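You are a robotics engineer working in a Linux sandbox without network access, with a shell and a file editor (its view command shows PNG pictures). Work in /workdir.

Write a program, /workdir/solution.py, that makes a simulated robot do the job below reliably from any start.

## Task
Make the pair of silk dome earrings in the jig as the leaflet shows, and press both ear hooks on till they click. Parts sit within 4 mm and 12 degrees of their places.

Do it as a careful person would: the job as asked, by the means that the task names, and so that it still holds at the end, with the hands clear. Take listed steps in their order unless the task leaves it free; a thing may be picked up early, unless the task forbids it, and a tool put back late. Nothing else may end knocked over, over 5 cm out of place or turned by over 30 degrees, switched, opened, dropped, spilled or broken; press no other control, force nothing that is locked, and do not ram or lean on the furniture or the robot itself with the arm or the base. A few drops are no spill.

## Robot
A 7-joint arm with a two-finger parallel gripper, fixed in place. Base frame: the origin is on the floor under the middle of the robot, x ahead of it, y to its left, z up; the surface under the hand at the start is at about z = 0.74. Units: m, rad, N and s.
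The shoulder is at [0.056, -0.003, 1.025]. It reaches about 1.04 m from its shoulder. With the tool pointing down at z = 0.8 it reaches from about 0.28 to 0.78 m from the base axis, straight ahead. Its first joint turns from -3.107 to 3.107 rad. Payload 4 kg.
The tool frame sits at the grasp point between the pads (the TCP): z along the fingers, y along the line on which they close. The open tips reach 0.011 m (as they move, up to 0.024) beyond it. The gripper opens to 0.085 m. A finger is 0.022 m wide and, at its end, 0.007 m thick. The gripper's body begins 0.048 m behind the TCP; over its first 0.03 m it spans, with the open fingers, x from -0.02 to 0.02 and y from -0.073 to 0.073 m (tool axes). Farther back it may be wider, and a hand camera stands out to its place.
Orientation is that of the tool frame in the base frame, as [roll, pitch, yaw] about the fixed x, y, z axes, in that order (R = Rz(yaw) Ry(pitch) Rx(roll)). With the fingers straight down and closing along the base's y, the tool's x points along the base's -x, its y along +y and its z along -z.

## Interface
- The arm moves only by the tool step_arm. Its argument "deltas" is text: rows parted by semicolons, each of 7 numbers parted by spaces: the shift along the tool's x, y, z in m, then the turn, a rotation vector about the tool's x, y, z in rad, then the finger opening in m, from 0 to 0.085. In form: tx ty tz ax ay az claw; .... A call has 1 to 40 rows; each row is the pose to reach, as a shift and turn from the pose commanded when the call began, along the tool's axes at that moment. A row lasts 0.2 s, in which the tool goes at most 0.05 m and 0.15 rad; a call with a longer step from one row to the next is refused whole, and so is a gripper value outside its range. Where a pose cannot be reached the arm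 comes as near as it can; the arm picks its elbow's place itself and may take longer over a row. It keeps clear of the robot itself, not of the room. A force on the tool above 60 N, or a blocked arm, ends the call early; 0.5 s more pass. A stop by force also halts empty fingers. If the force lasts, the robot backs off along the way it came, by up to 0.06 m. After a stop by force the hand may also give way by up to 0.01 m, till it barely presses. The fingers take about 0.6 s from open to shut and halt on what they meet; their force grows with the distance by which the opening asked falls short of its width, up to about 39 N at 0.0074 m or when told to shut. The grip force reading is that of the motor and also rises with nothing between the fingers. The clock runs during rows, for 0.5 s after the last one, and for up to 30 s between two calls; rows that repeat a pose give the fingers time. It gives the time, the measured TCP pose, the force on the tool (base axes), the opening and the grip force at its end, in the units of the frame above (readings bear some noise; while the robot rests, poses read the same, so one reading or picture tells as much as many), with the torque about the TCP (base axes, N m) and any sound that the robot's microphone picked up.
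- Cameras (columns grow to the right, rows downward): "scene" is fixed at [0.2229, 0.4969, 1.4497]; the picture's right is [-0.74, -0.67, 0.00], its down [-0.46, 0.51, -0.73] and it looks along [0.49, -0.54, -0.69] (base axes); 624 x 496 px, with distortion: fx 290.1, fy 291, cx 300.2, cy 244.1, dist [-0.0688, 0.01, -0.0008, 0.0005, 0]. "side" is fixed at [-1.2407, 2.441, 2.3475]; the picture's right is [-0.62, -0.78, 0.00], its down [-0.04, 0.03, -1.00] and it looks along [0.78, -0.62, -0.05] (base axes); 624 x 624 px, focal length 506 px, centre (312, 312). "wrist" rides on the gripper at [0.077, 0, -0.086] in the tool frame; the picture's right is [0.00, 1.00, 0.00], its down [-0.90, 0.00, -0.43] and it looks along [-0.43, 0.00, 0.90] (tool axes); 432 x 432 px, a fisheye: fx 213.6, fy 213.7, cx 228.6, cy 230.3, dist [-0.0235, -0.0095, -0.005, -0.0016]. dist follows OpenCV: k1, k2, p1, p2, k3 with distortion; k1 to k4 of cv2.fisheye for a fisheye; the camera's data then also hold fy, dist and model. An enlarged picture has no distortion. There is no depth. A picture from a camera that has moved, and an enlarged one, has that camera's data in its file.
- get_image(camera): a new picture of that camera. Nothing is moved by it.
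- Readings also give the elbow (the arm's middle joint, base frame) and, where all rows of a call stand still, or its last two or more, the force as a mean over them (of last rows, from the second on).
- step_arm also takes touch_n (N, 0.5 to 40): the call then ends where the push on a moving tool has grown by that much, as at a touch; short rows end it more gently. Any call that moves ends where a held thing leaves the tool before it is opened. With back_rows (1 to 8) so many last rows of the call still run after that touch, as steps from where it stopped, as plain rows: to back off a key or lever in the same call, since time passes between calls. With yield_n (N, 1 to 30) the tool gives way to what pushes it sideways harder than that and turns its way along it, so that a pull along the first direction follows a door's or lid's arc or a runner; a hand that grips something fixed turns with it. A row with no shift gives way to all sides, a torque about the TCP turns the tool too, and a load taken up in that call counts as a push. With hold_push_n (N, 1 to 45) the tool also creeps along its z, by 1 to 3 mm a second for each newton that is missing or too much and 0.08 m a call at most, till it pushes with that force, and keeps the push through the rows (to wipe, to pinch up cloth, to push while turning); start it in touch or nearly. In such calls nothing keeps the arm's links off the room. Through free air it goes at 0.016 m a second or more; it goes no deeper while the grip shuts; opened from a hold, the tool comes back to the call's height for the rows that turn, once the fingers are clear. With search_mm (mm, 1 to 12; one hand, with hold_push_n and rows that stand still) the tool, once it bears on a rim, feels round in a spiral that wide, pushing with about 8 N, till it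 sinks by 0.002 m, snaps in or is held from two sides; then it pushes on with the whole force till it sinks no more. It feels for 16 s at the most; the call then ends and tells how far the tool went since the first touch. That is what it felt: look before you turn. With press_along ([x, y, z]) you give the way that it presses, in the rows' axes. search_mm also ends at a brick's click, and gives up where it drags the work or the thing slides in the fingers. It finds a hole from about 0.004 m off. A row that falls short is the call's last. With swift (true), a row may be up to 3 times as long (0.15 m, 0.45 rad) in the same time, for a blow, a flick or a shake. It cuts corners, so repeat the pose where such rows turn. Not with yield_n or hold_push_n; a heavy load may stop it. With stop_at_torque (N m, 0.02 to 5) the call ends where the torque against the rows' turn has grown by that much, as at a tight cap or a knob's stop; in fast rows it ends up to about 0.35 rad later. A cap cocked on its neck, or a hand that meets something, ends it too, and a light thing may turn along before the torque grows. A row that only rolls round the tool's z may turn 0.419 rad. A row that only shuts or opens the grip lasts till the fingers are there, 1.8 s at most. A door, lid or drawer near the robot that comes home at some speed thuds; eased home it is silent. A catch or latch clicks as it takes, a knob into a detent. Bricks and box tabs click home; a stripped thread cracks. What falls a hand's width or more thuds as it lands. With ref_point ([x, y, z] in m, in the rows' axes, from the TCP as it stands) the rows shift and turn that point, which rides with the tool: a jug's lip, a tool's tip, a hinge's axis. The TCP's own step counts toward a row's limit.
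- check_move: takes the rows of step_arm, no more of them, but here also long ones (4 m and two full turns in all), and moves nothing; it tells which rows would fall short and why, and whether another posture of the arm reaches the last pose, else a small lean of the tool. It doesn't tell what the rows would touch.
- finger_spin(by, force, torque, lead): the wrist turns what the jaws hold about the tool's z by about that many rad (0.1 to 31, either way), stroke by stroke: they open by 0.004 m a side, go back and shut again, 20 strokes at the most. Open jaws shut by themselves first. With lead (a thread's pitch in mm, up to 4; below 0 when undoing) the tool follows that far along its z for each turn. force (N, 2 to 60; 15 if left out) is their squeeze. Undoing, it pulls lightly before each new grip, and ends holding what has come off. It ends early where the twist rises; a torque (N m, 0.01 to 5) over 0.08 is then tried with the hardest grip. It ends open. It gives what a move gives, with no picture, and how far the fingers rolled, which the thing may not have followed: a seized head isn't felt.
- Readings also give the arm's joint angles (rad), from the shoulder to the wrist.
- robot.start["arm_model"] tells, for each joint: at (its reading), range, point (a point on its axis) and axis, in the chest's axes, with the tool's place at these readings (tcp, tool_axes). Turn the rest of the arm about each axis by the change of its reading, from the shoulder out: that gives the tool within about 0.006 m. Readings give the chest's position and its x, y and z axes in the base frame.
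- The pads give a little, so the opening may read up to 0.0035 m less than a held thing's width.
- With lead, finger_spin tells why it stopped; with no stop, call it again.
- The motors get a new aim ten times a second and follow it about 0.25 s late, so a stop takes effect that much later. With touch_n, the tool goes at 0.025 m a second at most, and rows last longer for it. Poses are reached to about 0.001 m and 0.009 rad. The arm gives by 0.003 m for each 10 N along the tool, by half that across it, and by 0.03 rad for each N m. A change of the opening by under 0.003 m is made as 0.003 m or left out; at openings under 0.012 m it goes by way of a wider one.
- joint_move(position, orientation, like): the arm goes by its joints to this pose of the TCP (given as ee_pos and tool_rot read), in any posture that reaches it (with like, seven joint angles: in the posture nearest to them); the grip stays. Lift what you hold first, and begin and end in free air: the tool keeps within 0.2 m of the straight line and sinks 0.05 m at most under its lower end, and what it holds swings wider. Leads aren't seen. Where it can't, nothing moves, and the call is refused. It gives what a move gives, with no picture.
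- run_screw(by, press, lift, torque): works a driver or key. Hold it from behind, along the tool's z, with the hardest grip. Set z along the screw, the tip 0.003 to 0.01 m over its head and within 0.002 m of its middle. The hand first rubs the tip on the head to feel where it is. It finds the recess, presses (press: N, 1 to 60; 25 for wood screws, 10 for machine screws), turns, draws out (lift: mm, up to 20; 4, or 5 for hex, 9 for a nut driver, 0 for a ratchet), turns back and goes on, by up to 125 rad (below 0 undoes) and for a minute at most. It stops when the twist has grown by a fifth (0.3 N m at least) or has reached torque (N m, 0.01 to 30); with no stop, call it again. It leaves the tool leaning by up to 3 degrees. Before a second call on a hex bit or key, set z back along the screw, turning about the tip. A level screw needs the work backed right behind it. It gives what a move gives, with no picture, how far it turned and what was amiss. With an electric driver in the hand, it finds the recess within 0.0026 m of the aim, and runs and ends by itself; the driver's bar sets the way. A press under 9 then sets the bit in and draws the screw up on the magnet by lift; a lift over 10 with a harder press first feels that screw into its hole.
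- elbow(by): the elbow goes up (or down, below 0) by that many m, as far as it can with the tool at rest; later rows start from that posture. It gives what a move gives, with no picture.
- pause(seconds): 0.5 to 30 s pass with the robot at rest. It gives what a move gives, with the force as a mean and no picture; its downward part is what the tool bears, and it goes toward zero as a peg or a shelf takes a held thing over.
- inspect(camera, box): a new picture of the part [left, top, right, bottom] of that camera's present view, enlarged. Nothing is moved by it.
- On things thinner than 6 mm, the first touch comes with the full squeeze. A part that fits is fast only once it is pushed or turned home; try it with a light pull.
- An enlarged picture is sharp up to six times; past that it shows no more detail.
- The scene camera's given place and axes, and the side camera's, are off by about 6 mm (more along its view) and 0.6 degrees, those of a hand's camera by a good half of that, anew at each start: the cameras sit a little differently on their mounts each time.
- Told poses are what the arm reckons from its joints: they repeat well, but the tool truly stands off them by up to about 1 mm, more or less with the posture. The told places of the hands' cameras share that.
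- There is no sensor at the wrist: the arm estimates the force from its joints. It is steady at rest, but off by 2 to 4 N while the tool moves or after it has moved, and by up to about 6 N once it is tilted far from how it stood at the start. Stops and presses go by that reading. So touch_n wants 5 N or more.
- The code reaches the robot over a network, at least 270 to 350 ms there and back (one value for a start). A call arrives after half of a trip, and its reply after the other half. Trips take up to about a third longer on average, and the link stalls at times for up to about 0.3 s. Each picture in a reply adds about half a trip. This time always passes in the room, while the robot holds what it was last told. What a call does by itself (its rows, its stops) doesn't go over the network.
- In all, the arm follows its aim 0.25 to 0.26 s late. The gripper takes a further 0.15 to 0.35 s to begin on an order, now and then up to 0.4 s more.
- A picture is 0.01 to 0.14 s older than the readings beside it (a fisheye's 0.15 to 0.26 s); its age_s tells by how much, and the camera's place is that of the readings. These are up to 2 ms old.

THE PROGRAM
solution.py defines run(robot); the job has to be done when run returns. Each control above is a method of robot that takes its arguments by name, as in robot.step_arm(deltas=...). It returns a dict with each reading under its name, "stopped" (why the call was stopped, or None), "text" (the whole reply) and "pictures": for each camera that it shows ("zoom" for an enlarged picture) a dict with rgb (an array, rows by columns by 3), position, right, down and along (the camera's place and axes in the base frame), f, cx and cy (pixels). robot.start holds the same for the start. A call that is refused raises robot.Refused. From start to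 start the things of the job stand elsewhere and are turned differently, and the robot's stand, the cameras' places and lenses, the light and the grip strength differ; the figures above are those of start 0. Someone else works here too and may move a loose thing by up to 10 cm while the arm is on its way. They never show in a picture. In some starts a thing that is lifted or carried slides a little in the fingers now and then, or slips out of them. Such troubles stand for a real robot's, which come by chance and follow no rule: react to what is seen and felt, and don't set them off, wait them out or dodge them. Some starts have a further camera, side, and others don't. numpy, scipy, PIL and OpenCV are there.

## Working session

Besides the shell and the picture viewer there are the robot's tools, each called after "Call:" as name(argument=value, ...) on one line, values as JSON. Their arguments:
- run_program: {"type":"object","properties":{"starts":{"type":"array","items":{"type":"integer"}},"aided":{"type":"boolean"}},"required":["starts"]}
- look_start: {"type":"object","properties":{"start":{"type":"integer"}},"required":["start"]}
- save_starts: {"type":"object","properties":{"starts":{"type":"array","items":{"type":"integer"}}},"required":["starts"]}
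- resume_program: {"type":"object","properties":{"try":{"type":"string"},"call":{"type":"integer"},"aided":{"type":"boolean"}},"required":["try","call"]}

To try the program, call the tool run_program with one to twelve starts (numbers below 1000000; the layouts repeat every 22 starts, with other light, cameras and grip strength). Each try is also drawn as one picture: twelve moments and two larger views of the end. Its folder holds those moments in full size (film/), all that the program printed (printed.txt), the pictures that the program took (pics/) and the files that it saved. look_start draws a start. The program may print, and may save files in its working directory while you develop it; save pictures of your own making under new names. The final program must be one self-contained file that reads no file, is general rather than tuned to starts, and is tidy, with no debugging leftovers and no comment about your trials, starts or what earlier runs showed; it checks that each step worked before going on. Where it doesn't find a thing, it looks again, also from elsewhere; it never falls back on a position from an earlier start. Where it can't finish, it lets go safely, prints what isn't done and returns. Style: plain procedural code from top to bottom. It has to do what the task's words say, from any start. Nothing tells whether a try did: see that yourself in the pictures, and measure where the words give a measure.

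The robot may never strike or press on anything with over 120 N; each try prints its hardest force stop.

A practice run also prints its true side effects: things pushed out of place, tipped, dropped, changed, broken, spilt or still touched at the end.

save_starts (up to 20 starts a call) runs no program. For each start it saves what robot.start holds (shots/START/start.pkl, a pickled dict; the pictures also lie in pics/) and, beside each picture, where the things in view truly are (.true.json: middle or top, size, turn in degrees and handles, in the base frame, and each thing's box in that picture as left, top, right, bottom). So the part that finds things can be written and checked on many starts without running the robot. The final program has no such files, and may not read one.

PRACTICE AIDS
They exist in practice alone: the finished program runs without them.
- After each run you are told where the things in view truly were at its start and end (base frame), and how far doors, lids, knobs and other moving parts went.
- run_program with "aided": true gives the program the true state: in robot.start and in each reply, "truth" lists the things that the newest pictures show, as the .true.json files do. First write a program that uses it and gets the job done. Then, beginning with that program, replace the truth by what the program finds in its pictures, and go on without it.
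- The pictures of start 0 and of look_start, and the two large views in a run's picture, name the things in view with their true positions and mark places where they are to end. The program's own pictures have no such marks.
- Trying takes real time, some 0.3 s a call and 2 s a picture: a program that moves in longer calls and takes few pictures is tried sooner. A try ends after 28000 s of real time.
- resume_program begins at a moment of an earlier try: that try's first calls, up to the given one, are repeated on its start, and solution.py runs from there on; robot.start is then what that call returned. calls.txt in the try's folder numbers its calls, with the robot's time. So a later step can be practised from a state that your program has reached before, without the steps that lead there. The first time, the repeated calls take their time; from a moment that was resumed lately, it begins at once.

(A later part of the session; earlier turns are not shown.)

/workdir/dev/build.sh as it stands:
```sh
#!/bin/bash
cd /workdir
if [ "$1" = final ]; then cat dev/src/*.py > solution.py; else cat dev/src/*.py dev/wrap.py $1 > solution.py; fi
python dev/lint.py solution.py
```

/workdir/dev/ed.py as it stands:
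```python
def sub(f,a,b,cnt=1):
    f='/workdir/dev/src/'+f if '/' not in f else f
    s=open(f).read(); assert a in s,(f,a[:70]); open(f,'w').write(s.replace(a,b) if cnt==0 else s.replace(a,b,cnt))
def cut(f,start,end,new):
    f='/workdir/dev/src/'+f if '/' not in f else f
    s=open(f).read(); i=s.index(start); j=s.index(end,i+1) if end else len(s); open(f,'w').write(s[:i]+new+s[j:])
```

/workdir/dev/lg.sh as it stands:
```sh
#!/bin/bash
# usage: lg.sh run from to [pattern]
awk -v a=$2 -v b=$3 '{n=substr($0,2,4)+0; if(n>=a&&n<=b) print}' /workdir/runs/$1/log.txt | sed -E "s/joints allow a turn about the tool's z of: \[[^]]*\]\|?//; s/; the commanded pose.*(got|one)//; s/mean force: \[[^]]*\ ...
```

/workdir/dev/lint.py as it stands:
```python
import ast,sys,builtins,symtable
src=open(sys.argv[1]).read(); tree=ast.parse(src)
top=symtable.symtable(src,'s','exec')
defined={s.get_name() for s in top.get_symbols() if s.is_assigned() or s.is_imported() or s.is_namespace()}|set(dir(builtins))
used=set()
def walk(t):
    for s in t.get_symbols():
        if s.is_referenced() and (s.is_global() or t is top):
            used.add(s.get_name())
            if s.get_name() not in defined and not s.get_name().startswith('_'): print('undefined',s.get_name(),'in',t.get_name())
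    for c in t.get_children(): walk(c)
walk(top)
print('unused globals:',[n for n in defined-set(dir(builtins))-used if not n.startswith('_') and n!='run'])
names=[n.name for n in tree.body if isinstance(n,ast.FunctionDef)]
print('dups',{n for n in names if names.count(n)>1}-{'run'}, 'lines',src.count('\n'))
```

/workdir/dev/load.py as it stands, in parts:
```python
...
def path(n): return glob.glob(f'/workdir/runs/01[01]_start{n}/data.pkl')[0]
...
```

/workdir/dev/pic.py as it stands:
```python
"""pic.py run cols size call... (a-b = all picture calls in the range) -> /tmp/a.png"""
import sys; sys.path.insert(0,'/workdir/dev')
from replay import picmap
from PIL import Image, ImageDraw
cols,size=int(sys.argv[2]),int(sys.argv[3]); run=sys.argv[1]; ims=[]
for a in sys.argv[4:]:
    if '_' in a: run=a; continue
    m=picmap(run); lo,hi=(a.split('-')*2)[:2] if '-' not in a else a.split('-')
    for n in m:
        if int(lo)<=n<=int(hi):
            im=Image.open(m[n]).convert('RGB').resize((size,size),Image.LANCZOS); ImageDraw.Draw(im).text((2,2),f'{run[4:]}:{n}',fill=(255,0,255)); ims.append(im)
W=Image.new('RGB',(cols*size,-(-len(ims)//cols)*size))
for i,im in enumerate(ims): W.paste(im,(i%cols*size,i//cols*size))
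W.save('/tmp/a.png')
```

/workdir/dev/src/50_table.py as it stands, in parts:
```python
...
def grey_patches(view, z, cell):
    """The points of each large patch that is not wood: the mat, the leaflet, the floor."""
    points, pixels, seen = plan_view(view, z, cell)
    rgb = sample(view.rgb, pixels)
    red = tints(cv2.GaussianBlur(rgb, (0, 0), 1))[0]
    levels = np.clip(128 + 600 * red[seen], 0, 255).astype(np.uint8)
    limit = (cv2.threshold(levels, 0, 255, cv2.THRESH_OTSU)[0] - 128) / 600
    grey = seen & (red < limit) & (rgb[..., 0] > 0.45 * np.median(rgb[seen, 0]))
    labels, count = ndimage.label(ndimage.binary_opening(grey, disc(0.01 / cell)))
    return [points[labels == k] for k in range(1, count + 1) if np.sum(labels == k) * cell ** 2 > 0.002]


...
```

View /tmp/a.png

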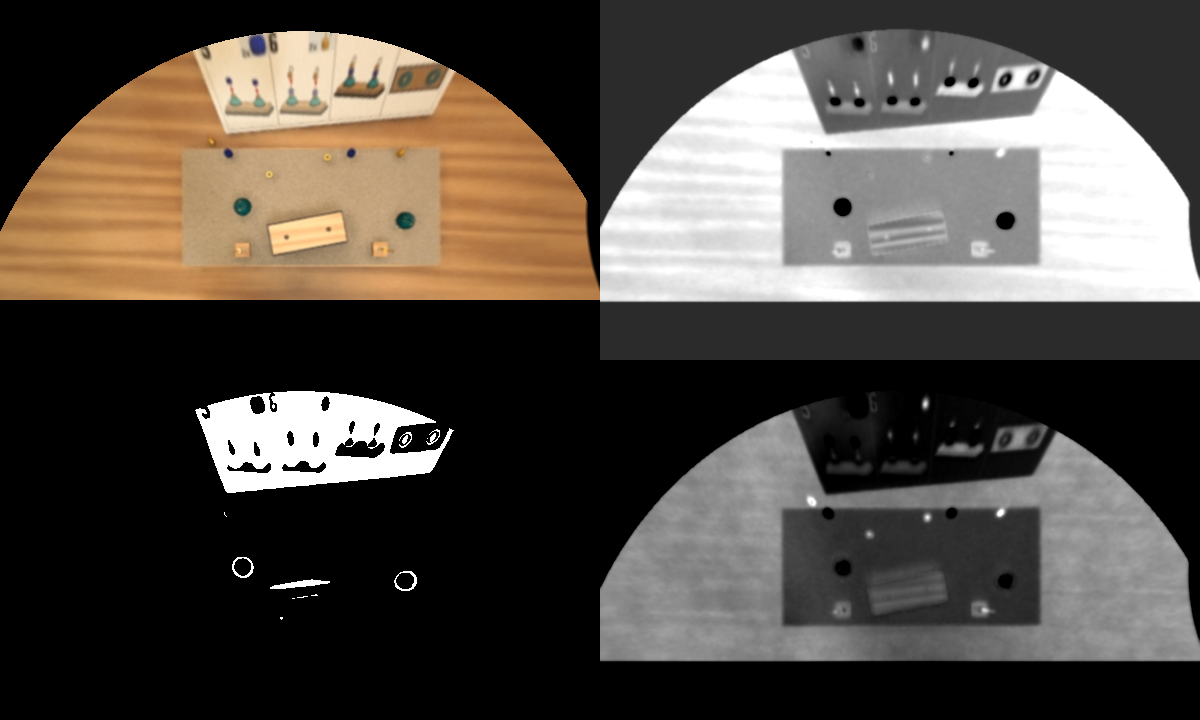

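```bash
cd /workdir; python - <<'EOF'
import sys; sys.path.insert(0,'dev')
from ed import *
sub('50_table.py','''    levels = np.clip(128 + 600 * red[seen], 0, 255).astype(np.uint8)
''','''    red -= np.median(red[seen])
    levels = np.clip(128 + 600 * red[seen], 0, 255).astype(np.uint8)
''')
EOF
W=200 dev/lg.sh 025_start35 84 160; W=200 dev/lg.sh 025_start35 290 360
```

```text
86 * step_arm {'touch_n': 7} (499.6,209.1,800.1) F [-0.6, 0.2, 0.9] w16.7 
87 * step_arm {'touch_n': 7} (501.1,209.4,794.0) F [1.4, -0.3, 0.7] w16.7 
88 => take_hold -> None (-0.6,-0.0,42.5) slant-0.1 m0.00 w7.9 room pin(500.2,209.6,750.5) tilt0.0 ax-33 x-27 
89 measure_grip() -> None (-1.9,0.1,42.5) slant-0.1 m0.81 w7.9 room pin(500.4,210.0,750.4) tilt0.2 ax-104 x-27 
92 put_on(st1[0])
96 find_hole([2], (533.4,150.7,772.8)) -> (534.1,150.9,773.1)  
98 look_in_hand() -> 0.0001 (-1.9,0.2,42.5) slant0.0 m0.85 w7.9 room pin(532.4,151.3,784.8) tilt0.6 ax-22 x-26 
101 * step_arm {'touch_n': 12} (536.6,151.7,815.1) F [-0.1, -0.2, 0.5] w7.9 stopped in row 9: TOUCH
106 find_hole([2], (533.7,151.1,772.8)) -> (533.9,150.8,772.7)  
108 look_in_hand() -> 0.0028 (-4.0,0.4,40.7) slant4.4 m0.82 w7.9 room pin(531.1,150.8,787.0) tilt4.8 ax1 x-26 
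110 look_in_hand() -> 0.0001 (-4.0,0.4,40.7) slant4.4 m0.84 w7.9 room pin(534.0,151.2,786.6) tilt0.3 ax159 x-26 
113 * step_arm {'touch_n': 12} (535.5,151.5,812.0) F [-0.9, 0.2, -0.4] w7.9 stopped in row 9: TOUCH
118 find_hole([2], (533.6,151.0,772.5)) -> (534.0,150.8,773.0)  
120 look_in_hand() -> 0.0032 (-6.4,0.4,38.5) slant9.7 m0.81 w7.9 room pin(530.6,149.4,787.0) tilt5.5 ax18 x-11 
122 look_in_hand() -> 0.0001 (-6.3,0.4,38.4) slant9.5 m0.83 w7.9 room pin(532.4,150.4,785.8) tilt0.2 ax140 x-11 
125 * step_arm {'touch_n': 12} (532.5,150.9,810.9) F [1.1, -0.1, 0.6] w7.7 stopped in row 8: TOUCH
130 find_hole([2], (533.7,150.9,772.7)) -> (534.2,150.9,772.7)  
132 look_in_hand() -> 0.0001 (-6.4,0.4,38.4) slant9.7 m0.84 w7.7 room pin(534.1,151.6,785.0) tilt0.3 ax8 x-11 
135 * step_arm {'touch_n': 12} (535.1,152.2,811.9) F [-0.1, -0.2, 1.0] w7.7 stopped in row 8: TOUCH
140 find_hole([2], (533.9,151.1,772.2)) -> (534.1,150.8,773.1)  
142 look_in_hand() -> 0.0002 (-6.5,0.4,38.5) slant10.0 m0.86 w7.7 room pin(534.4,150.1,785.0) tilt0.6 ax-21 x-12 
147 * step_arm {'touch_n': 12} (534.9,150.0,812.0) F [-0.2, 1.4, 1.4] w7.7 stopped in row 6: TOUCH
152 find_hole([2], (533.8,151.0,772.7)) -> (534.2,150.8,773.1)  
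154 look_in_hand() -> 0.0002 (-6.7,0.4,38.4) slant10.3 m0.78 w7.7 room pin(533.5,152.0,785.2) tilt0.5 ax15 x-11 
157 * step_arm {'touch_n': 12} (534.0,152.9,812.1) F [-0.4, 0.5, -0.4] w7.7 stopped in row 8: TOUCH
158 !! put_on: Setback the pin does not go on
158 back_off()
159 lay_out()
159 set_down((394.1,-2.6,739.5), M)
292 measure_pin(st1[1], [2]) -> True pin(534.2,150.9,762.8) tilt0.2 ax-45 x57 m0.92 
294 look_in_hand() -> 0.0003 (-2.0,0.8,24.6) slant1.3 m0.70 w29.9 room dome(533.8,150.8,840.2) tilt0.9 ax13 x-8 
297 * step_arm {'touch_n': 7} (535.9,152.8,830.9) F [0.9, 0.4, 0.4] w30.4 stopped in row 7: TOUCH
302 measure_pin(st1[1], [2]) -> True pin(533.7,150.6,762.6) tilt0.1 ax-21 x57 m0.92 
304 look_in_hand() -> 0.0019 (-3.2,0.6,23.1) slant7.6 m0.72 w30.4 room dome(532.5,151.1,840.7) tilt6.5 ax15 x-15 
306 look_in_hand() -> 0.0001 (-3.3,0.5,23.1) slant8.4 m0.74 w30.4 room dome(534.1,150.5,839.3) tilt0.9 ax3 x-15 
309 * step_arm {'touch_n': 7} (534.1,150.3,825.7) F [-0.4, -0.6, 0.8] w29.9 stopped in row 9: TOUCH
314 measure_pin(st1[1], [2]) -> True pin(533.7,151.2,762.6) tilt0.4 ax-61 x57 m0.92 
316 look_in_hand() -> 0.0015 (-3.4,0.7,21.7) slant8.1 m0.56 w29.9 room dome(532.6,149.7,841.5) tilt0.4 ax-99 x-21 
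318 look_in_hand() -> 0.0002 (-3.4,0.8,21.5) slant8.1 m0.51 w29.9 room dome(532.4,151.0,838.9) tilt0.4 ax-96 x-21 
322 * step_arm {'touch_n': 7} (533.5,151.3,824.4) F [0.0, -1.0, 4.6] w29.9 stopped in row 7: TOUCH
327 measure_pin(st1[1], [2]) -> True pin(533.8,151.0,762.3) tilt0.2 ax-66 x57 m0.92 
329 look_in_hand() -> 0.0002 (-3.4,0.7,21.4) slant8.1 m0.50 w29.9 room dome(535.4,151.5,838.8) tilt0.1 ax-84 x-17 
332 * step_arm {'touch_n': 7} (536.3,151.9,820.7) F [0.5, -0.4, 3.2] w29.9 stopped in row 10: the held thing left the tool
334 look_in_hand() -> 0.0024 (-3.3,0.7,19.0) slant7.1 m0.42 w29.9 room dome(537.1,151.8,801.4) tilt1.2 ax-159 x-17 
339 measure_pin(st1[1], [2]) -> True pin(533.7,151.2,762.6) tilt0.1 ax-22 x57 m0.92 
341 look_in_hand() -> 0.0002 (-3.4,0.7,18.8) slant7.6 m0.47 w29.9 room dome(534.3,149.8,839.7) tilt0.5 ax-4 x-21 
346 * step_arm {'touch_n': 7} (535.7,151.2,820.6) F [0.2, -1.1, 0.5] w29.9 stopped in row 10: TOUCH
351 measure_pin(st1[1], [2]) -> True pin(533.8,151.1,763.0) tilt0.3 ax-72 x57 m0.92 
353 look_in_hand() -> 0.0009 (-3.4,0.7,17.9) slant7.1 m0.43 w29.9 room dome(533.2,152.4,840.1) tilt0.4 ax-142 x-21 
358 * step_arm {'touch_n': 7} (535.1,153.4,818.3) F [0.0, -1.0, 2.4] w29.7 stopped in row 10: TOUCH
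359 !! put_on: Setback the dome does not go on
359 back_off()
360 lay_out()
360 set_down((394.5,97.3,740.4), M)
```

```bash
cd /workdir; W=200 dev/lg.sh 025_start35 12 84 | grep -v "touch_n': 7"; W=200 dev/lg.sh 025_start35 192 290 "measure_grip|take_hold|look_in_hand|TOUCH|review ->|find_hole"; python dev/pic.py 025_start35 4 330 83-110
```

```text
15 => survey -> None gold(668.5,72.0,759.0) gold(661.0,291.0,759.0) teal(565.0,-96.0,759.0) gold(622.0,76.5,759.0) teal(670.0,136.5,759.0) blue(731.5,223.5,759.0) gold(500.5,-52.5,759.0) gold(500.5,20
15 => get_bearings -> None board (585.6,76.5,740.0) leaflet (767.4,68.1,740.0) cpu1.7
15 calibrate()
19 look_at -> pin(500.8,-58.9,746.5) tilt0.3 ax-5 x2 m0.96 table 0.7400 clutter 5 
39 solve_mount([5], [5]) -> 0.0006  
39 => calibrate -> None [ 1.7  3.2 -3.1  1.9 -1.1 -1. ] table 0.7397 cpu7.5
39 ready_jig()
39 locate_jig()
43 find_hole([2], (555.7,77.2,768.0)) -> (554.8,73.8,773.1)  
43 find_hole([2], (536.3,154.8,768.0)) -> (534.0,151.1,773.1)  
43 => locate_jig -> None jig(544.4,112.5,749.9) tilt0.2 ax-23 x105 m0.78 
43 locate_jig()
47 find_hole([2], (554.9,73.9,772.8)) -> (554.7,73.8,773.6)  
47 find_hole([2], (534.0,151.1,773.0)) -> (534.0,151.0,773.3)  
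47 => locate_jig -> None jig(544.4,112.5,750.2) tilt0.2 ax-26 x105 m0.75 
47 fetch(pin, st0[0])
51 look_at -> pin(500.1,-60.3,750.7) tilt0.1 ax-122 x-22 m0.94 table 0.7397 clutter 9 
51 plan_grasp -> grasp p(500.1,-60.3,793.8) lean0 side-122 held(-0.0,-0.0,43.1) slant-0 cost0.25  cpu1.0
58 => take_hold -> None (0.0,0.0,43.6) slant0.1 m0.00 w7.9 room pin(499.8,-59.8,750.7) tilt0.2 ax-159 x-22 
59 measure_grip() -> None (0.3,0.7,43.6) slant0.1 m0.65 w7.9 room pin(499.6,-60.0,750.8) tilt0.2 ax178 x-22 
62 put_on(st0[0])
66 find_hole([2], (554.9,73.8,773.1)) -> (554.6,73.6,772.7)  
68 look_in_hand() -> 0.0002 (0.3,0.6,43.5) slant-0.0 m0.80 w7.9 room pin(554.6,73.6,786.5) tilt0.1 ax-35 x108 
71 * step_arm {'touch_n': 12} (553.4,73.7,806.2) F [-1.1, 0.0, 2.2] w7.9 
73 review(st0[0])
77 seen_on_pin([2], st0[0], pin) -> pin(554.9,73.8,763.0) tilt0.1 ax-69 x-26 m0.95  
77 => review -> None pin(554.9,73.8,763.0) tilt0.1 ax-69 x-26 m0.95 rise 1.3 
77 fetch(pin, st1[0])
81 look_at -> pin(500.2,209.2,750.5) tilt0.1 ax65 x-27 m0.95 table 0.7395 clutter 6 
81 plan_grasp -> grasp p(500.2,209.2,793.6) lean0 side5 held(-0.0,0.0,43.1) slant-0 cost0.04  
221 => take_hold -> None (-0.1,0.0,43.6) slant0.1 m0.00 w7.9 room pin(395.1,-2.1,740.0) tilt0.2 ax28 x6 
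222 measure_grip() -> None (-1.5,0.3,43.6) slant0.0 m0.66 w7.9 room pin(395.4,-1.7,739.9) tilt0.1 ax-45 x6 
229 find_hole([2], (533.6,150.9,772.1)) -> (534.2,151.0,773.0)  
231 look_in_hand() -> 0.0002 (-1.5,0.3,43.7) slant0.1 m0.85 w7.7 room pin(534.0,150.9,786.1) tilt0.8 ax64 x12 
242 => review -> None pin(534.1,150.7,762.8) tilt0.2 ax-53 x57 m0.92 rise 0.9 
253 => take_hold -> None (0.1,-0.0,23.8) slant0.2 m0.00 w29.9 room dome(566.0,-97.3,751.4) tilt0.6 ax-4 x-88 
254 measure_grip() -> None (-1.3,0.4,23.8) slant0.4 m0.81 w29.9 room dome(566.0,-97.5,751.4) tilt0.9 ax-5 x-88 
263 look_in_hand() -> 0.0002 (-1.3,0.4,24.0) slant0.5 m0.83 w29.9 room dome(554.5,73.6,840.3) tilt0.4 ax24 x-102 
273 => review -> None dome(554.3,74.7,775.7) tilt4.6 ax-63 x-59 m0.93 rise 0.2 
284 => take_hold -> None (-0.2,0.0,24.6) slant0.1 m0.00 w29.9 room dome(667.9,136.8,751.4) tilt0.4 ax99 x7 
285 measure_grip() -> None (-1.9,1.0,24.6) slant0.5 m0.70 w29.9 room dome(668.1,136.0,751.0) tilt0.4 ax63 x7 
```

View /tmp/a.png

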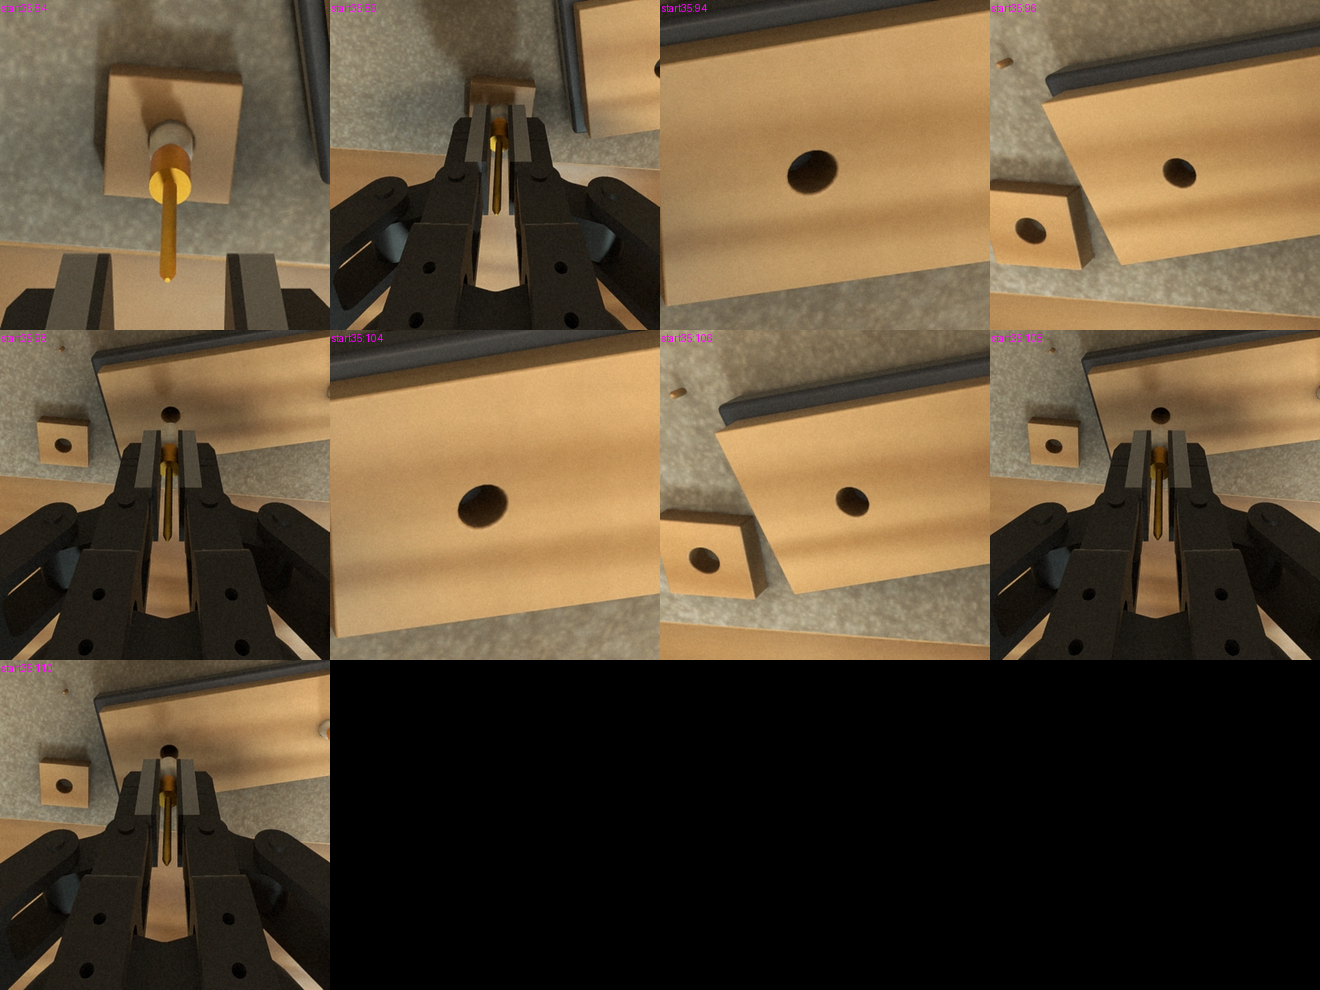

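```bash
cd /workdir; echo '_MAXCALLS,_MAXSET=330,5' > /tmp/x.py; dev/build.sh /tmp/x.py; W=200 dev/lg.sh 025_start62 500 535; W=200 dev/lg.sh 025_start62 550 580 | head -20; python dev/pic.py 025_start62 4 330 500-531
```

```text
unused globals: []
dups set() lines 2008
502 seen_on_pin([2], st1[3], bead) -> bead(414.6,116.5,793.1) tilt0.6 ax56 x-24 m0.92  
502 => review -> None bead(414.6,116.5,793.1) tilt0.6 ax56 x-24 m0.92 rise 0.3 
502 fetch(hook, st0[4])
506 look_at -> hook(599.2,191.1,757.5) tilt90.5 ax12 x-76 m0.85 table 0.7402 clutter 1 cpu1.0
506 plan_grasp -> None  
506 plan_grasp -> grasp p(600.6,191.3,776.6) lean0 side12 held(-1.2,0.0,19.1) slant90 cost0.80  
511 * step_arm {'touch_n': 7} (600.1,191.8,783.2) F [-1.2, -1.4, -1.1] w22.4 
512 * step_arm {'touch_n': 7} (601.4,191.2,780.0) F [-2.4, -2.0, 5.0] w22.7 
513 => take_hold -> None (-2.8,-0.0,23.2) slant90.0 m0.00 w12.9 room hook(598.9,193.5,757.5) tilt90.5 ax12 x-76 
514 measure_grip() -> None (-1.9,0.3,23.2) slant90.0 m0.64 w12.9 room hook(599.6,194.3,758.1) tilt90.8 ax12 x-75 
515 work_loose((601.7,195.0,781.3), M, 2.8500)
531 !! work_loose: Setback the hook is jammed on the board
531 back_off()
533 locate_jig()
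553 look_at -> hook(598.9,195.0,757.3) tilt89.1 ax14 x-78 m0.85 table 0.7401 clutter 1 
553 plan_grasp -> None  
553 plan_grasp -> None  
553 plan_pinch(hook(598.9,195.0,757.3) tilt89.1 ax14 x-78 m0.85) -> pinch p(597.7,193.8,776.4) lean0 side20 open22 cost-0.23  
553 pinch_up(pinch p(597.7,193.8,776.4) lean0 side20 open22 cost-0.23)
558 * step_arm {'touch_n': 7} (598.0,194.3,783.0) F [-1.0, 0.8, -2.2] w22.0 
559 * step_arm {'touch_n': 7} (597.4,193.6,776.0) F [-0.3, 0.9, -2.3] w22.0 
562 => pinch_up -> None w12.9 
562 lay_out(fn)
562 plan_grasp -> grasp p(430.5,-115.9,767.3) lean39 side74 held(2.0,-0.0,25.5) slant50 cost2.39  
562 set_down((428.2,-123.6,740.1), M)
564 * step_arm {'touch_n': 6} (427.4,-131.8,764.8) F [-1.3, -0.6, -0.9] w12.9 stopped in row 10: TOUCH
566 => set_down -> hook(426.9,-129.9,745.8) tilt89.3 ax73 x-18  
570 look_at -> hook(427.7,-128.7,745.9) tilt89.8 ax81 x-10 m0.89 table 0.7396 clutter 0 
570 plan_grasp -> grasp p(429.9,-115.2,767.1) lean33 side81 held(-0.0,0.0,25.3) slant57 cost2.20  
575 * step_arm {'touch_n': 7} (431.0,-112.1,773.4) F [-1.6, 0.2, -0.7] w22.0 
576 * step_arm {'touch_n': 7} (429.9,-115.4,767.8) F [-2.1, 0.7, -2.3] w22.0 
577 => take_hold -> None (0.1,-0.0,25.9) slant57.4 m0.00 w12.9 room hook(427.9,-129.0,746.1) tilt89.8 ax81 x-9 
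578 measure_grip() -> None (-0.3,0.3,25.9) slant57.5 m0.65 w12.9 room hook(428.0,-128.2,746.1) tilt90.1 ax81 x-9 
```

Call:
run_program(starts=[35,41], aided=true)

```text
start 35: the program ran to its end; ended at 611 s after 330 calls; force stops 0; side effects: none; picture: runs/026_start35/film.png
truly, at the start (base frame, m): earring jig middle [0.544, 0.113, 0.762], turned 105.0 degrees; pearl drop pin middle [0.5, 0.21, 0.783], turned -90.0 degrees; silk dome middle [0.566, -0.097, 0.761], turned -70.0 degrees; stone spacer middle [0.658, 0.29, 0.755], turned -89.0 degrees; silk bead middle [0.732, 0.219, 0.747], turned 21.0 degrees; pearl drop pin middle [0.5, -0.06, 0.783], turned -90.0 degrees; silk dome middle [0.667, 0.138, 0.761], turned 133.0 degrees; stone spacer middle [0.665, 0.071, 0.755], turned 131.0 degrees; silk bead middle [0.618, -0.015, 0.758], turned -158.0 degrees; ear hook middle [0.62, 0.083, 0.757], turned 151.0 degrees; earring board middle [0.585, 0.075, 0.749], turned -90.0 degrees; earring leaflet middle [0.863, 0.064, 0.873], turned -91.0 degrees
truly, at the end (base frame, m): earring jig middle [0.544, 0.113, 0.762], turned 105.0 degrees; pearl drop pin middle [0.533, 0.152, 0.795], turned -67.0 degrees; silk dome middle [0.555, 0.075, 0.786], turned -74.0 degrees; stone spacer middle [0.555, 0.075, 0.8], turned -105.0 degrees; silk bead middle [0.534, 0.152, 0.811], turned -4.0 degrees; pearl drop pin middle [0.555, 0.075, 0.795], turned 43.0 degrees; silk dome middle [0.533, 0.152, 0.786], turned 122.0 degrees; stone spacer middle [0.534, 0.152, 0.8], turned 125.0 degrees; silk bead middle [0.555, 0.075, 0.811], turned -156.0 degrees; ear hook middle [0.62, 0.083, 0.757], turned 151.0 degrees; ear hook middle [0.733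, -0.036, 0.746], turned 19.0 degrees; earring board middle [0.585, 0.075, 0.749], turned -90.0 degrees; earring leaflet middle [0.863, 0.064, 0.873], turned -91.0 degrees
CAPPED
t=611 calls=330 cpu=30 [4, 3]

start 41: the program ran to its end; ended at 572 s after 330 calls; force stops 0; side effects: jhumka dome0 is still touched; picture: runs/026_start41/film.png
truly, at the start (base frame, m): earring jig middle [0.532, -0.017, 0.762], turned 101.0 degrees; pearl drop pin middle [0.5, 0.11, 0.783], turned -90.0 degrees; silk dome middle [0.585, 0.11, 0.761], turned -120.0 degrees; silk bead middle [0.69, 0.137, 0.758], turned 24.0 degrees; pearl drop pin middle [0.5, -0.16, 0.783], turned -90.0 degrees; silk dome middle [0.556, -0.21, 0.761], turned 19.0 degrees; stone spacer middle [0.648, 0.057, 0.755], turned 42.0 degrees; silk bead middle [0.689, -0.104, 0.758], turned -12.0 degrees; ear hook middle [0.719, 0.174, 0.754], turned -102.0 degrees; earring board middle [0.585, -0.025, 0.749], turned -90.0 degrees
truly, at the end (base frame, m): earring jig middle [0.532, -0.017, 0.762], turned 100.0 degrees; pearl drop pin middle [0.539, -0.056, 0.795], turned 1.0 degrees; silk dome middle [0.526, 0.021, 0.822], turned -123.0 degrees; stone spacer middle [0.681, -0.057, 0.755], turned 102.0 degrees; silk bead middle [0.69, 0.137, 0.758], turned 24.0 degrees; pearl drop pin middle [0.525, 0.022, 0.795], turned -88.0 degrees; silk dome middle [0.539, -0.056, 0.786], turned 12.0 degrees; stone spacer middle [0.648, 0.057, 0.755], turned 42.0 degrees; silk bead middle [0.689, -0.104, 0.758], turned -12.0 degrees; ear hook middle [0.719, 0.174, 0.754], turned -102.0 degrees; ear hook middle [0.695, -0.206, 0.757], turned 38.0 degrees; earring board middle [0.585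, -0.025, 0.749], turned -90.0 degrees; earring leaflet middle [0.85, -0.054, 0.873], turned -85.0 degrees
CAPPED
t=572 calls=330 cpu=27 [2, 1] 216:the dome does not go on; 246:the dome is not in its place
```

View /tmp/a.png

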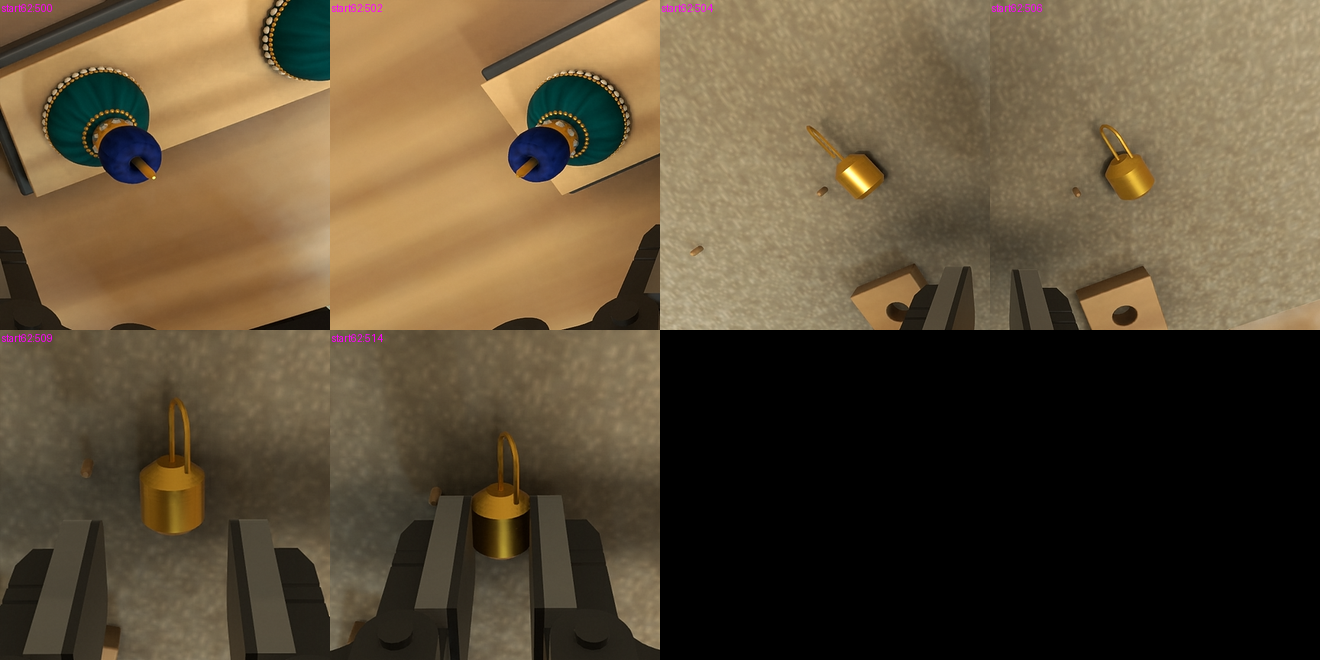

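```bash
cd /workdir; W=230 dev/lg.sh 026_start35 39 200 "measure_grip|take_hold|look_in_hand|TOUCH|review ->|find_hole|look_at|measure_pin|calibrate" | sed 's/ Tyaw.*//'; echo; W=230 dev/lg.sh 026_start41 39 216 "measure_grip|take_hold|look_in_hand|TOUCH|review ->|find_hole|look_at|measure_pin|calibrate"| sed 's/ Tyaw.*//'
```

```text
39 => calibrate -> None [ 1.4  3.4 -3.6  2.2  0.7 -0.4] table 0.7403 cpu7.1
43 find_hole([2], (555.7,77.2,768.0)) -> (554.7,73.9,773.7)  
43 find_hole([2], (536.3,154.8,768.0)) -> (533.9,150.9,773.9)  
47 find_hole([2], (554.9,73.8,773.4)) -> (554.7,73.8,774.1)  
47 find_hole([2], (533.9,151.1,773.8)) -> (533.9,150.9,774.3)  
51 look_at -> pin(500.2,-60.2,751.1) tilt0.1 ax-87 x-10 m0.95 err(0.2,-0.2,0.1) Ttilt0
58 => take_hold -> None (-0.4,0.0,43.3) slant0.1 m0.00 w7.7 room pin(500.3,-60.1,751.1) tilt0.2 ax160 x-10 err(0.2,-0.0,0.1) Ttilt1
59 measure_grip() -> None (-0.4,-0.1,43.3) slant0.2 m0.62 w7.7 room pin(500.6,-61.0,751.1) tilt0.3 ax155 x-10 err(0.5,-0.9,0.1) Ttilt1
66 find_hole([2], (554.8,73.9,773.8)) -> (554.7,73.7,773.3)  
68 look_in_hand() -> 0.0002 (-0.4,0.0,43.2) slant-0.0 m0.85 w7.7 room pin(554.6,73.4,787.1) tilt0.2 ax90 x122 err(0.6,-0.5,0.1) Ttilt1
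71 * step_arm {'touch_n': 12} (556.2,73.7,816.8) F [0.5, 0.1, 0.4] w7.7 stopped in row 7: TOUCH
76 find_hole([2], (554.5,73.6,773.1)) -> (554.7,73.6,773.3)  
78 look_in_hand() -> 0.0016 (-1.8,0.1,42.5) slant3.0 m0.86 w7.7 room pin(553.3,73.1,787.1) tilt3.3 ax-2 x122 err(0.2,-1.0,0.0) Ttilt4
80 look_in_hand() -> 0.0001 (-1.9,0.2,42.6) slant3.3 m0.84 w7.7 room pin(554.5,73.5,786.6) tilt0.6 ax11 x122 err(-0.1,-0.5,0.6) Ttilt1
89 => review -> None pin(554.7,73.8,763.0) tilt0.1 ax-108 x-28 m0.91 err(-0.3,-1.2,-0.0) Ttilt0
93 look_at -> pin(500.5,209.2,751.1) tilt0.1 ax73 x-44 m0.96 err(0.5,-0.7,0.1) Ttilt0
100 => take_hold -> None (-0.3,-0.0,43.3) slant0.0 m0.00 w7.9 room pin(500.4,209.4,751.1) tilt0.1 ax75 x-44 err(0.4,-1.5,0.1) Ttilt1
101 measure_grip() -> None (-1.5,-0.1,43.3) slant0.1 m0.73 w7.9 room pin(500.6,210.1,751.1) tilt0.1 ax-102 x-44 err(0.6,-0.9,0.1) Ttilt1
108 find_hole([2], (533.5,150.7,773.3)) -> (534.2,150.8,773.7)  
110 look_in_hand() -> 0.0003 (-1.7,0.1,43.2) slant0.3 m0.80 w7.9 room pin(533.8,150.9,786.1) tilt0.5 ax-27 x-28 err(0.0,-0.2,0.1) Ttilt0
113 * step_arm {'touch_n': 12} (536.8,151.2,816.9) F [0.0, -0.8, 1.2] w7.9 stopped in row 8: TOUCH
118 find_hole([2], (533.9,150.9,773.4)) -> (534.1,150.8,773.3)  
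120 look_in_hand() -> 0.0024 (-3.6,0.2,41.7) slant4.4 m0.85 w7.9 room pin(531.0,150.3,787.3) tilt4.6 ax11 x-28 err(0.5,-0.2,0.2) Ttilt4
122 look_in_hand() -> 0.0000 (-3.6,0.2,41.7) slant4.4 m0.90 w7.9 room pin(534.2,150.8,786.2) tilt0.3 ax-4 x-28 err(0.3,-0.2,0.2) Ttilt0
133 => review -> None pin(533.9,150.9,763.1) tilt0.1 ax78 x-28 m0.96 err(-0.1,-1.1,0.1) Ttilt0
137 look_at -> dome(565.9,-97.5,752.1) tilt0.5 ax34 x-177 m0.95 err(0.0,-0.5,1.3) Ttilt0
144 => take_hold -> None (0.1,-0.0,23.9) slant0.0 m0.00 w29.9 room dome(565.8,-97.0,752.1) tilt0.6 ax-3 x-177 err(-0.1,-1.1,0.3) Ttilt2
145 measure_grip() -> None (-1.4,0.0,23.9) slant0.3 m0.75 w29.9 room dome(565.7,-96.8,752.2) tilt0.8 ax-5 x-177 err(-0.2,-0.9,0.3) Ttilt2
152 measure_pin(st0[1], [2]) -> True pin(554.6,73.8,762.6) tilt0.1 ax88 x-28 m0.91 err(-0.4,-1.2,-0.4) Ttilt0
154 look_in_hand() -> 0.0002 (-1.5,0.1,24.0) slant0.7 m0.81 w29.9 room dome(554.6,74.3,839.8) tilt0.6 ax21 x176 err(0.7,-0.7,1.0) Ttilt2
157 * step_arm {'touch_n': 7} (556.4,74.8,831.2) F [0.5, -0.2, 0.7] w29.9 stopped in row 7: TOUCH
162 measure_pin(st0[1], [2]) -> True pin(554.6,73.9,763.4) tilt0.1 ax-51 x-28 m0.91 err(-0.3,-1.1,0.4) Ttilt0
164 look_in_hand() -> 0.0018 (-2.4,0.4,22.4) slant5.3 m0.77 w29.9 room dome(553.5,73.5,842.5) tilt4.6 ax12 x178 err(-0.7,-0.3,-0.4) Ttilt4
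166 look_in_hand() -> 0.0002 (-2.5,0.4,22.3) slant6.0 m0.74 w29.9 room dome(555.3,73.5,840.5) tilt0.9 ax17 x178 err(-0.5,-0.4,-0.3) Ttilt0
175 => review -> None dome(554.2,73.7,776.6) tilt3.4 ax9 x-51 m0.89 err(-0.2,-1.2,0.7) Ttilt3
179 look_at -> dome(667.2,137.2,751.5) tilt0.5 ax35 x5 m0.94 err(0.3,-0.7,0.7) Ttilt0
186 => take_hold -> None (-0.2,-0.0,24.4) slant0.1 m0.00 w30.8 room dome(667.2,137.4,751.5) tilt0.5 ax46 x5 err(0.3,-0.5,-0.3) Ttilt2
187 measure_grip() -> None (-2.2,0.8,24.4) slant0.5 m0.72 w30.8 room dome(667.1,136.6,751.5) tilt0.8 ax35 x5 err(0.2,-1.3,-0.4) Ttilt2
194 measure_pin(st1[1], [2]) -> True pin(533.8,151.0,763.1) tilt0.1 ax-20 x-28 m0.96 err(-0.2,-1.0,0.1) Ttilt0
196 look_in_hand() -> 0.0002 (-2.3,0.6,24.4) slant1.3 m0.67 w30.4 room dome(533.1,151.5,839.9) tilt0.8 ax25 x-12 err(0.2,-0.5,0.1) Ttilt2

39 => calibrate -> None [ 1.9 -1.5  0.6 -0.1 -1.1  3.4] table 0.7399 cpu7.3
43 find_hole([2], (538.9,-55.4,768.0)) -> (539.7,-57.0,773.5)  
43 find_hole([2], (525.1,23.4,768.0)) -> (525.0,21.5,773.1)  
47 find_hole([2], (539.8,-57.0,772.9)) -> (539.7,-57.0,773.8)  
47 find_hole([2], (525.2,21.7,772.9)) -> (525.1,21.5,773.2)  
51 look_at -> pin(500.3,109.5,750.7) tilt0.1 ax5 x115 m0.94 err(0.3,-0.5,-0.3) Ttilt0
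58 => take_hold -> None (0.0,0.0,43.3) slant-0.4 m0.00 w8.0 room pin(500.4,109.8,750.7) tilt0.1 ax-8 x115 err(-0.6,-0.2,-0.3) Ttilt1
59 measure_grip() -> None (-0.7,-1.1,43.3) slant-0.4 m0.66 w8.0 room pin(501.4,109.3,750.3) tilt0.2 ax31 x115 err(0.5,-0.6,-0.7) Ttilt1
66 find_hole([2], (539.8,-57.0,773.2)) -> (539.5,-57.0,772.9)  
68 look_in_hand() -> 0.0002 (-0.7,-0.9,43.3) slant-0.7 m0.81 w8.0 room pin(539.4,-57.0,785.9) tilt0.2 ax-56 x-135 err(0.5,-0.1,-1.1) Ttilt0
73 * step_arm {'touch_n': 12} (540.8,-58.3,816.8) F [-0.5, -0.3, -0.1] w8.0 stopped in row 6: TOUCH
78 find_hole([2], (539.4,-57.1,772.7)) -> (539.6,-56.9,772.8)  
80 look_in_hand() -> 0.0001 (-0.7,-0.9,43.2) slant-0.5 m0.81 w8.0 room pin(539.6,-57.1,785.3) tilt0.7 ax34 x-136 err(-0.1,-0.8,-0.7) Ttilt1
83 * step_arm {'touch_n': 12} (541.3,-58.1,816.6) F [-0.3, 0.0, 0.2] w8.0 stopped in row 7: TOUCH
88 find_hole([2], (539.4,-57.0,772.7)) -> (539.5,-56.9,772.7)  
90 look_in_hand() -> 0.0001 (-0.9,-0.8,43.2) slant-0.2 m0.79 w8.0 room pin(538.4,-56.8,785.8) tilt1.0 ax4 x-136 err(-0.1,-0.7,-0.2) Ttilt2
99 => review -> None pin(539.4,-57.4,762.8) tilt0.1 ax136 x14 m0.96 err(0.3,-0.3,-0.2) Ttilt0
103 look_at -> pin(500.3,-160.4,750.8) tilt0.2 ax97 x15 m0.94 err(0.3,-0.2,-0.2) Ttilt0
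110 => take_hold -> None (0.2,0.0,42.9) slant0.2 m0.00 w8.0 room pin(500.1,-160.4,750.8) tilt0.1 ax-165 x15 err(0.1,0.6,-0.2) Ttilt1
111 measure_grip() -> None (-0.8,-0.3,42.9) slant0.2 m0.62 w8.0 room pin(499.8,-161.4,750.5) tilt0.2 ax118 x15 err(-0.2,-0.4,-0.5) Ttilt1
118 find_hole([2], (524.7,21.7,772.5)) -> (525.0,21.4,772.8)  
120 look_in_hand() -> 0.0002 (-0.9,-0.5,43.0) slant0.2 m0.80 w8.0 room pin(524.6,21.2,784.9) tilt0.6 ax23 x14 err(-0.1,-0.7,-0.1) Ttilt1
129 => review -> None pin(525.2,21.2,762.6) tilt0.2 ax122 x14 m0.96 err(0.1,-0.7,-0.4) Ttilt0
133 look_at -> dome(559.1,-206.8,751.2) tilt0.4 ax42 x-84 m0.95 err(0.1,-0.8,0.3) Ttilt0
140 => take_hold -> None (-0.0,0.0,24.4) slant0.4 m0.00 w30.8 room dome(558.8,-207.7,751.2) tilt0.4 ax32 x-84 err(-0.1,0.3,-1.7) Ttilt3
141 measure_grip() -> None (-1.9,-0.2,24.4) slant0.7 m0.64 w30.8 room dome(557.6,-208.5,751.1) tilt0.7 ax38 x-84 err(-1.3,-0.4,-1.8) Ttilt3
144 look_in_hand() -> 0.0020 (-1.0,-0.2,26.2) slant-3.5 m0.61 w30.4 room dome(558.5,-208.4,749.7) tilt3.4 ax172 x-84 err(-1.1,-0.3,-2.2) Ttilt2
150 measure_pin(st0[1], [2]) -> True pin(539.5,-57.2,763.0) tilt0.2 ax126 x14 m0.96 err(0.4,-1.1,0.0) Ttilt0
152 look_in_hand() -> 0.0001 (-1.0,-0.2,26.3) slant-3.4 m0.58 w30.4 room dome(539.7,-57.0,839.9) tilt0.3 ax103 x-89 err(-1.3,-1.0,-2.0) Ttilt4
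157 * step_arm {'touch_n': 7} (542.6,-57.9,831.6) F [0.5, 0.5, 0.8] w30.4 stopped in row 7: TOUCH
162 measure_pin(st0[1], [2]) -> True pin(539.5,-57.3,763.0) tilt0.1 ax127 x14 m0.96 err(0.5,-1.2,-0.0) Ttilt0
164 look_in_hand() -> 0.0013 (-1.3,-0.5,25.1) slant-2.8 m0.59 w30.4 room dome(538.6,-56.7,840.7) tilt0.4 ax55 x-84 err(-1.4,-0.7,-3.1) Ttilt6
166 look_in_hand() -> 0.0001 (-1.4,-0.5,25.0) slant-2.4 m0.61 w30.4 room dome(539.2,-57.5,840.2) tilt0.4 ax10 x-84 err(-1.7,-0.5,-2.7) Ttilt6
169 * step_arm {'touch_n': 7} (542.2,-58.0,830.7) F [0.9, -0.3, -0.2] w30.8 stopped in row 8: TOUCH
174 measure_pin(st0[1], [2]) -> True pin(539.6,-57.3,763.1) tilt0.2 ax136 x14 m0.96 err(0.5,-1.2,0.1) Ttilt0
176 look_in_hand() -> 0.0011 (-1.7,-0.8,24.0) slant-1.5 m0.56 w30.4 room dome(538.2,-57.2,840.5) tilt0.6 ax-3 x-83 err(-0.7,-1.2,-2.3) Ttilt6
178 look_in_hand() -> 0.0000 (-1.7,-0.8,23.9) slant-1.3 m0.54 w30.4 room dome(538.2,-57.1,840.4) tilt0.8 ax-3 x-83 err(-0.7,-1.1,-2.4) Ttilt6
181 * step_arm {'touch_n': 7} (541.6,-57.9,830.5) F [0.1, 0.6, 1.1] w30.4 stopped in row 8: TOUCH
186 measure_pin(st0[1], [2]) -> True pin(539.6,-57.0,762.8) tilt0.2 ax130 x14 m0.96 err(0.5,-0.9,-0.2) Ttilt0
188 look_in_hand() -> 0.0002 (-1.7,-0.9,23.9) slant-1.1 m0.57 w30.4 room dome(541.5,-56.7,840.0) tilt0.1 ax-40 x-89 err(-1.5,-0.7,-2.9) Ttilt5
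191 * step_arm {'touch_n': 7} (543.2,-58.1,829.6) F [0.1, -0.4, -0.5] w30.8 stopped in row 8: TOUCH
196 measure_pin(st0[1], [2]) -> True pin(539.6,-57.2,763.0) tilt0.2 ax139 x14 m0.96 err(0.5,-1.1,-0.0) Ttilt0
198 look_in_hand() -> 0.0017 (-2.2,-1.0,22.3) slant0.5 m0.61 w30.8 room dome(538.3,-58.3,841.8) tilt1.2 ax-3 x-95 err(-1.5,-0.3,-4.0) Ttilt9
200 look_in_hand() -> 0.0002 (-2.3,-0.9,22.2) slant1.1 m0.63 w30.8 room dome(539.4,-58.4,840.1) tilt0.3 ax-6 x-95 err(-1.6,-0.4,-3.8) Ttilt7
205 * step_arm {'touch_n': 7} (541.9,-60.6,828.4) F [0.5, -0.2, 1.6] w30.8 stopped in row 6: TOUCH
210 measure_pin(st0[1], [2]) -> True pin(539.4,-57.3,762.9) tilt0.2 ax146 x14 m0.96 err(0.3,-1.2,-0.1) Ttilt0
212 look_in_hand() -> 0.0007 (-2.4,-0.9,21.5) slant1.1 m0.61 w30.8 room dome(539.7,-55.5,840.3) tilt0.3 ax113 x-86 err(-1.3,-0.4,-3.5) Ttilt11
215 * step_arm {'touch_n': 7} (541.7,-57.0,826.4) F [-0.9, -0.7, -0.5] w30.4 stopped in row 8: TOUCH
```

```bash
cd /workdir; cat > dev/misses.py <<'EOF'
import sys,glob,re,collections
tot=collections.defaultdict(lambda:collections.Counter())
for pat in sys.argv[1:]:
  for d in sorted(glob.glob(f'/workdir/runs/{pat}*')):
    L=open(d+'/log.txt').read().splitlines(); out=[]; cur=None
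    for l in L:
        m=re.search(r'put_on\(st(\d)\[(\d)\]',l)
        if m: cur=[int(m.group(2)),0]; out.append(cur)
        elif cur and re.search(r'\] +sight_seat\(',l): cur[1]+=1
    cal=[re.search(r'\[ ?[-\d. ]+\] table',l).group(0)[:-6] for l in L if '=> calibrate' in l]
    print(d[-11:],' '.join('pdsbh'[k]+(str(n) if n>1 else '.') for k,n in out),cal)
    for k,n in out: tot['pdsbh'[k]][n]+=1
print({k:dict(v) for k,v in tot.items()})
EOF
python dev/misses.py 017 021 025
```

```text
017_start22 p. p. d. d. d. s. s. s. b. b. h. h. h. ['[-5.  -1.3  9.2 -0.7  1.9  4. ]']
017_start23 p. p. p. d. d2 d. d. s. s. b. b. h. h. h. ['[ 0.7 -2.4  2.1  1.4  4.4  5.6]']
017_start24 p. p. p. d. d. d. s. s. s. b. b. h. h. ['[-3.   2.1 -3.3 -2.8 -0.1  0.6]']
017_start25 p. p. d. d. d. s. s. s. b. b. h. h. h. ['[ 1.2 -0.3 -3.1 -3.3  2.2 -2. ]']
017_start26 p. p. ['[ 3.  -4.7 -4.1 -0.7 -3.5 -3.9]']
017_start27 p. p. d. d. d. s. s. s. b. b. b. h. h. ['[-0.7 -0.  -7.2  5.   0.3  5.6]']
017_start28 p. p. p3 d. d. d. s. s. b. b. b. h. h. ['[ 1.3  2.2  7.3 -4.4  1.1  4.2]']
017_start29 p. p. p. d. d. ['[ 0.2 -1.4  1.4 11.3  4.2 -2.8]']
017_start30 p. p. p. d. d2 d. s. s. b. b. h. h. h. ['[ 2.6 -0.1  2.1  4.8 -0.5  2.6]']
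017_start31 p. p. d. d2 d. s. s. b. b. b. h. h. h. ['[-0.6  3.3  1.2 -6.1 -3.6 -1.1]']
017_start32 p. p. d. d. s. b. ['[ 0.9  0.3 -3.9 -4.8  1.3  0.2]']
017_start33 p. p. p. d. d. d. s. s. s. b. b. h. h. ['[-1.5  0.6  5.  -2.2  2.9 -5.6]']
021_start12 p. p2 d. d. s. s. b. b. h. ['[ 0.1  1.  -0.7  3.2 -0.7  0.3]']
021_start13 p. p. d. d. s. s. b. b. h. h. ['[ -1.    1.8  -7.9   0.6   2.8 -12.7]']
021_start14 p. p. d4 d. s. s. b. b. h. h. ['[-2.5 -1.   1.1  3.3  5.8 -1.7]']
021_start15 p. p. d. d. s. s. b. b. h. h. ['[ 0.6  1.7  0.6 -0.2 -0.4  5.7]']
021_start16 p. p. d. d. s. s. b. b. h. h. ['[ 4.1  3.3  3.5  2.5  1.8 -6.4]']
021_start17 p2 p. d. d. s. s. b. b. h. ['[-0.1  2.4  2.2  5.4  7.2  4.6]']
021_start18 p. p. d. d. s. s. b. b. h. ['[2.8 1.8 1.3 3.6 1.6 0.2]']
021_start19 p. p. p. p. d. d. s. s. b. b. h. h. h. ['[-3.1 -5.6  1.3 -1.4  5.8  0.5]']
021_start20 p. p. d. d. s. s. b. b. h. h. ['[ 0.9  2.   6.9 -1.7  0.7  0.2]']
021_start21 p. p. d. d. s. s. b. b. h. h. ['[ 1.7  1.8 -0.5 -1.9 -4.5  1.4]']
025_start34 p. p. d. d. s. s. b. b. h. h. ['[ 1.5 -2.2  1.7 -5.4 -1.1 10.9]']
025_start35 p. p6 p. d. d6 d. s. s. b. b. h. h. ['[ 1.7  3.2 -3.1  1.9 -1.1 -1. ]']
025_start36 p. p. d. d. s. s. b. b. h. h. ['[ 1.  -1.8  5.5  1.3 -3.1  2.1]']
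025_start37 p3 p. d3 d2 s. s. b. b. h. h. ['[ 1.9  1.5 -8.9 -1.1 -4.3 -1.8]']
025_start38 p. p2 d. d. s. s. b. b. h. h. ['[-0.2  2.1  4.1 -3.8 -1.7 -3. ]']
025_start39 p. p. d. d. s. s. b. b. h. h. ['[ 1.6 -1.5 -1.9  0.8  1.3  5.4]']
025_start40 p. p. d. d. s. s. b. b. h. h. ['[ 0.3  1.9  0.3 -0.1  0.8  2.9]']
025_start41  []
025_start42 p. p. d. d. s. s. b. b. h. h. ['[ 0.7  0.3 -3.5  3.8  6.4 -5.5]']
025_start43 p. p. d. d. s. s. b. b. h. h. ['[-3.  -1.1 -2.6 -1.5 -2.5 -0.1]']
025_start56 p. p. d. d. s. s. b. b. h. h. ['[ -1.6  -0.9   1.    2.5   4.8 -10.3]']
025_start62 p. p. d5 d. d. s. s. b. b. h. h. ['[ 3.1  1.4  2.1  4.  -4.6  4.3]']
{'p': {1: 69, 3: 2, 2: 3, 6: 1}, 'd': {1: 68, 2: 4, 4: 1, 6: 1, 3: 1, 5: 1}, 's': {1: 66}, 'b': {1: 64}, 'h': {1: 63}}
```

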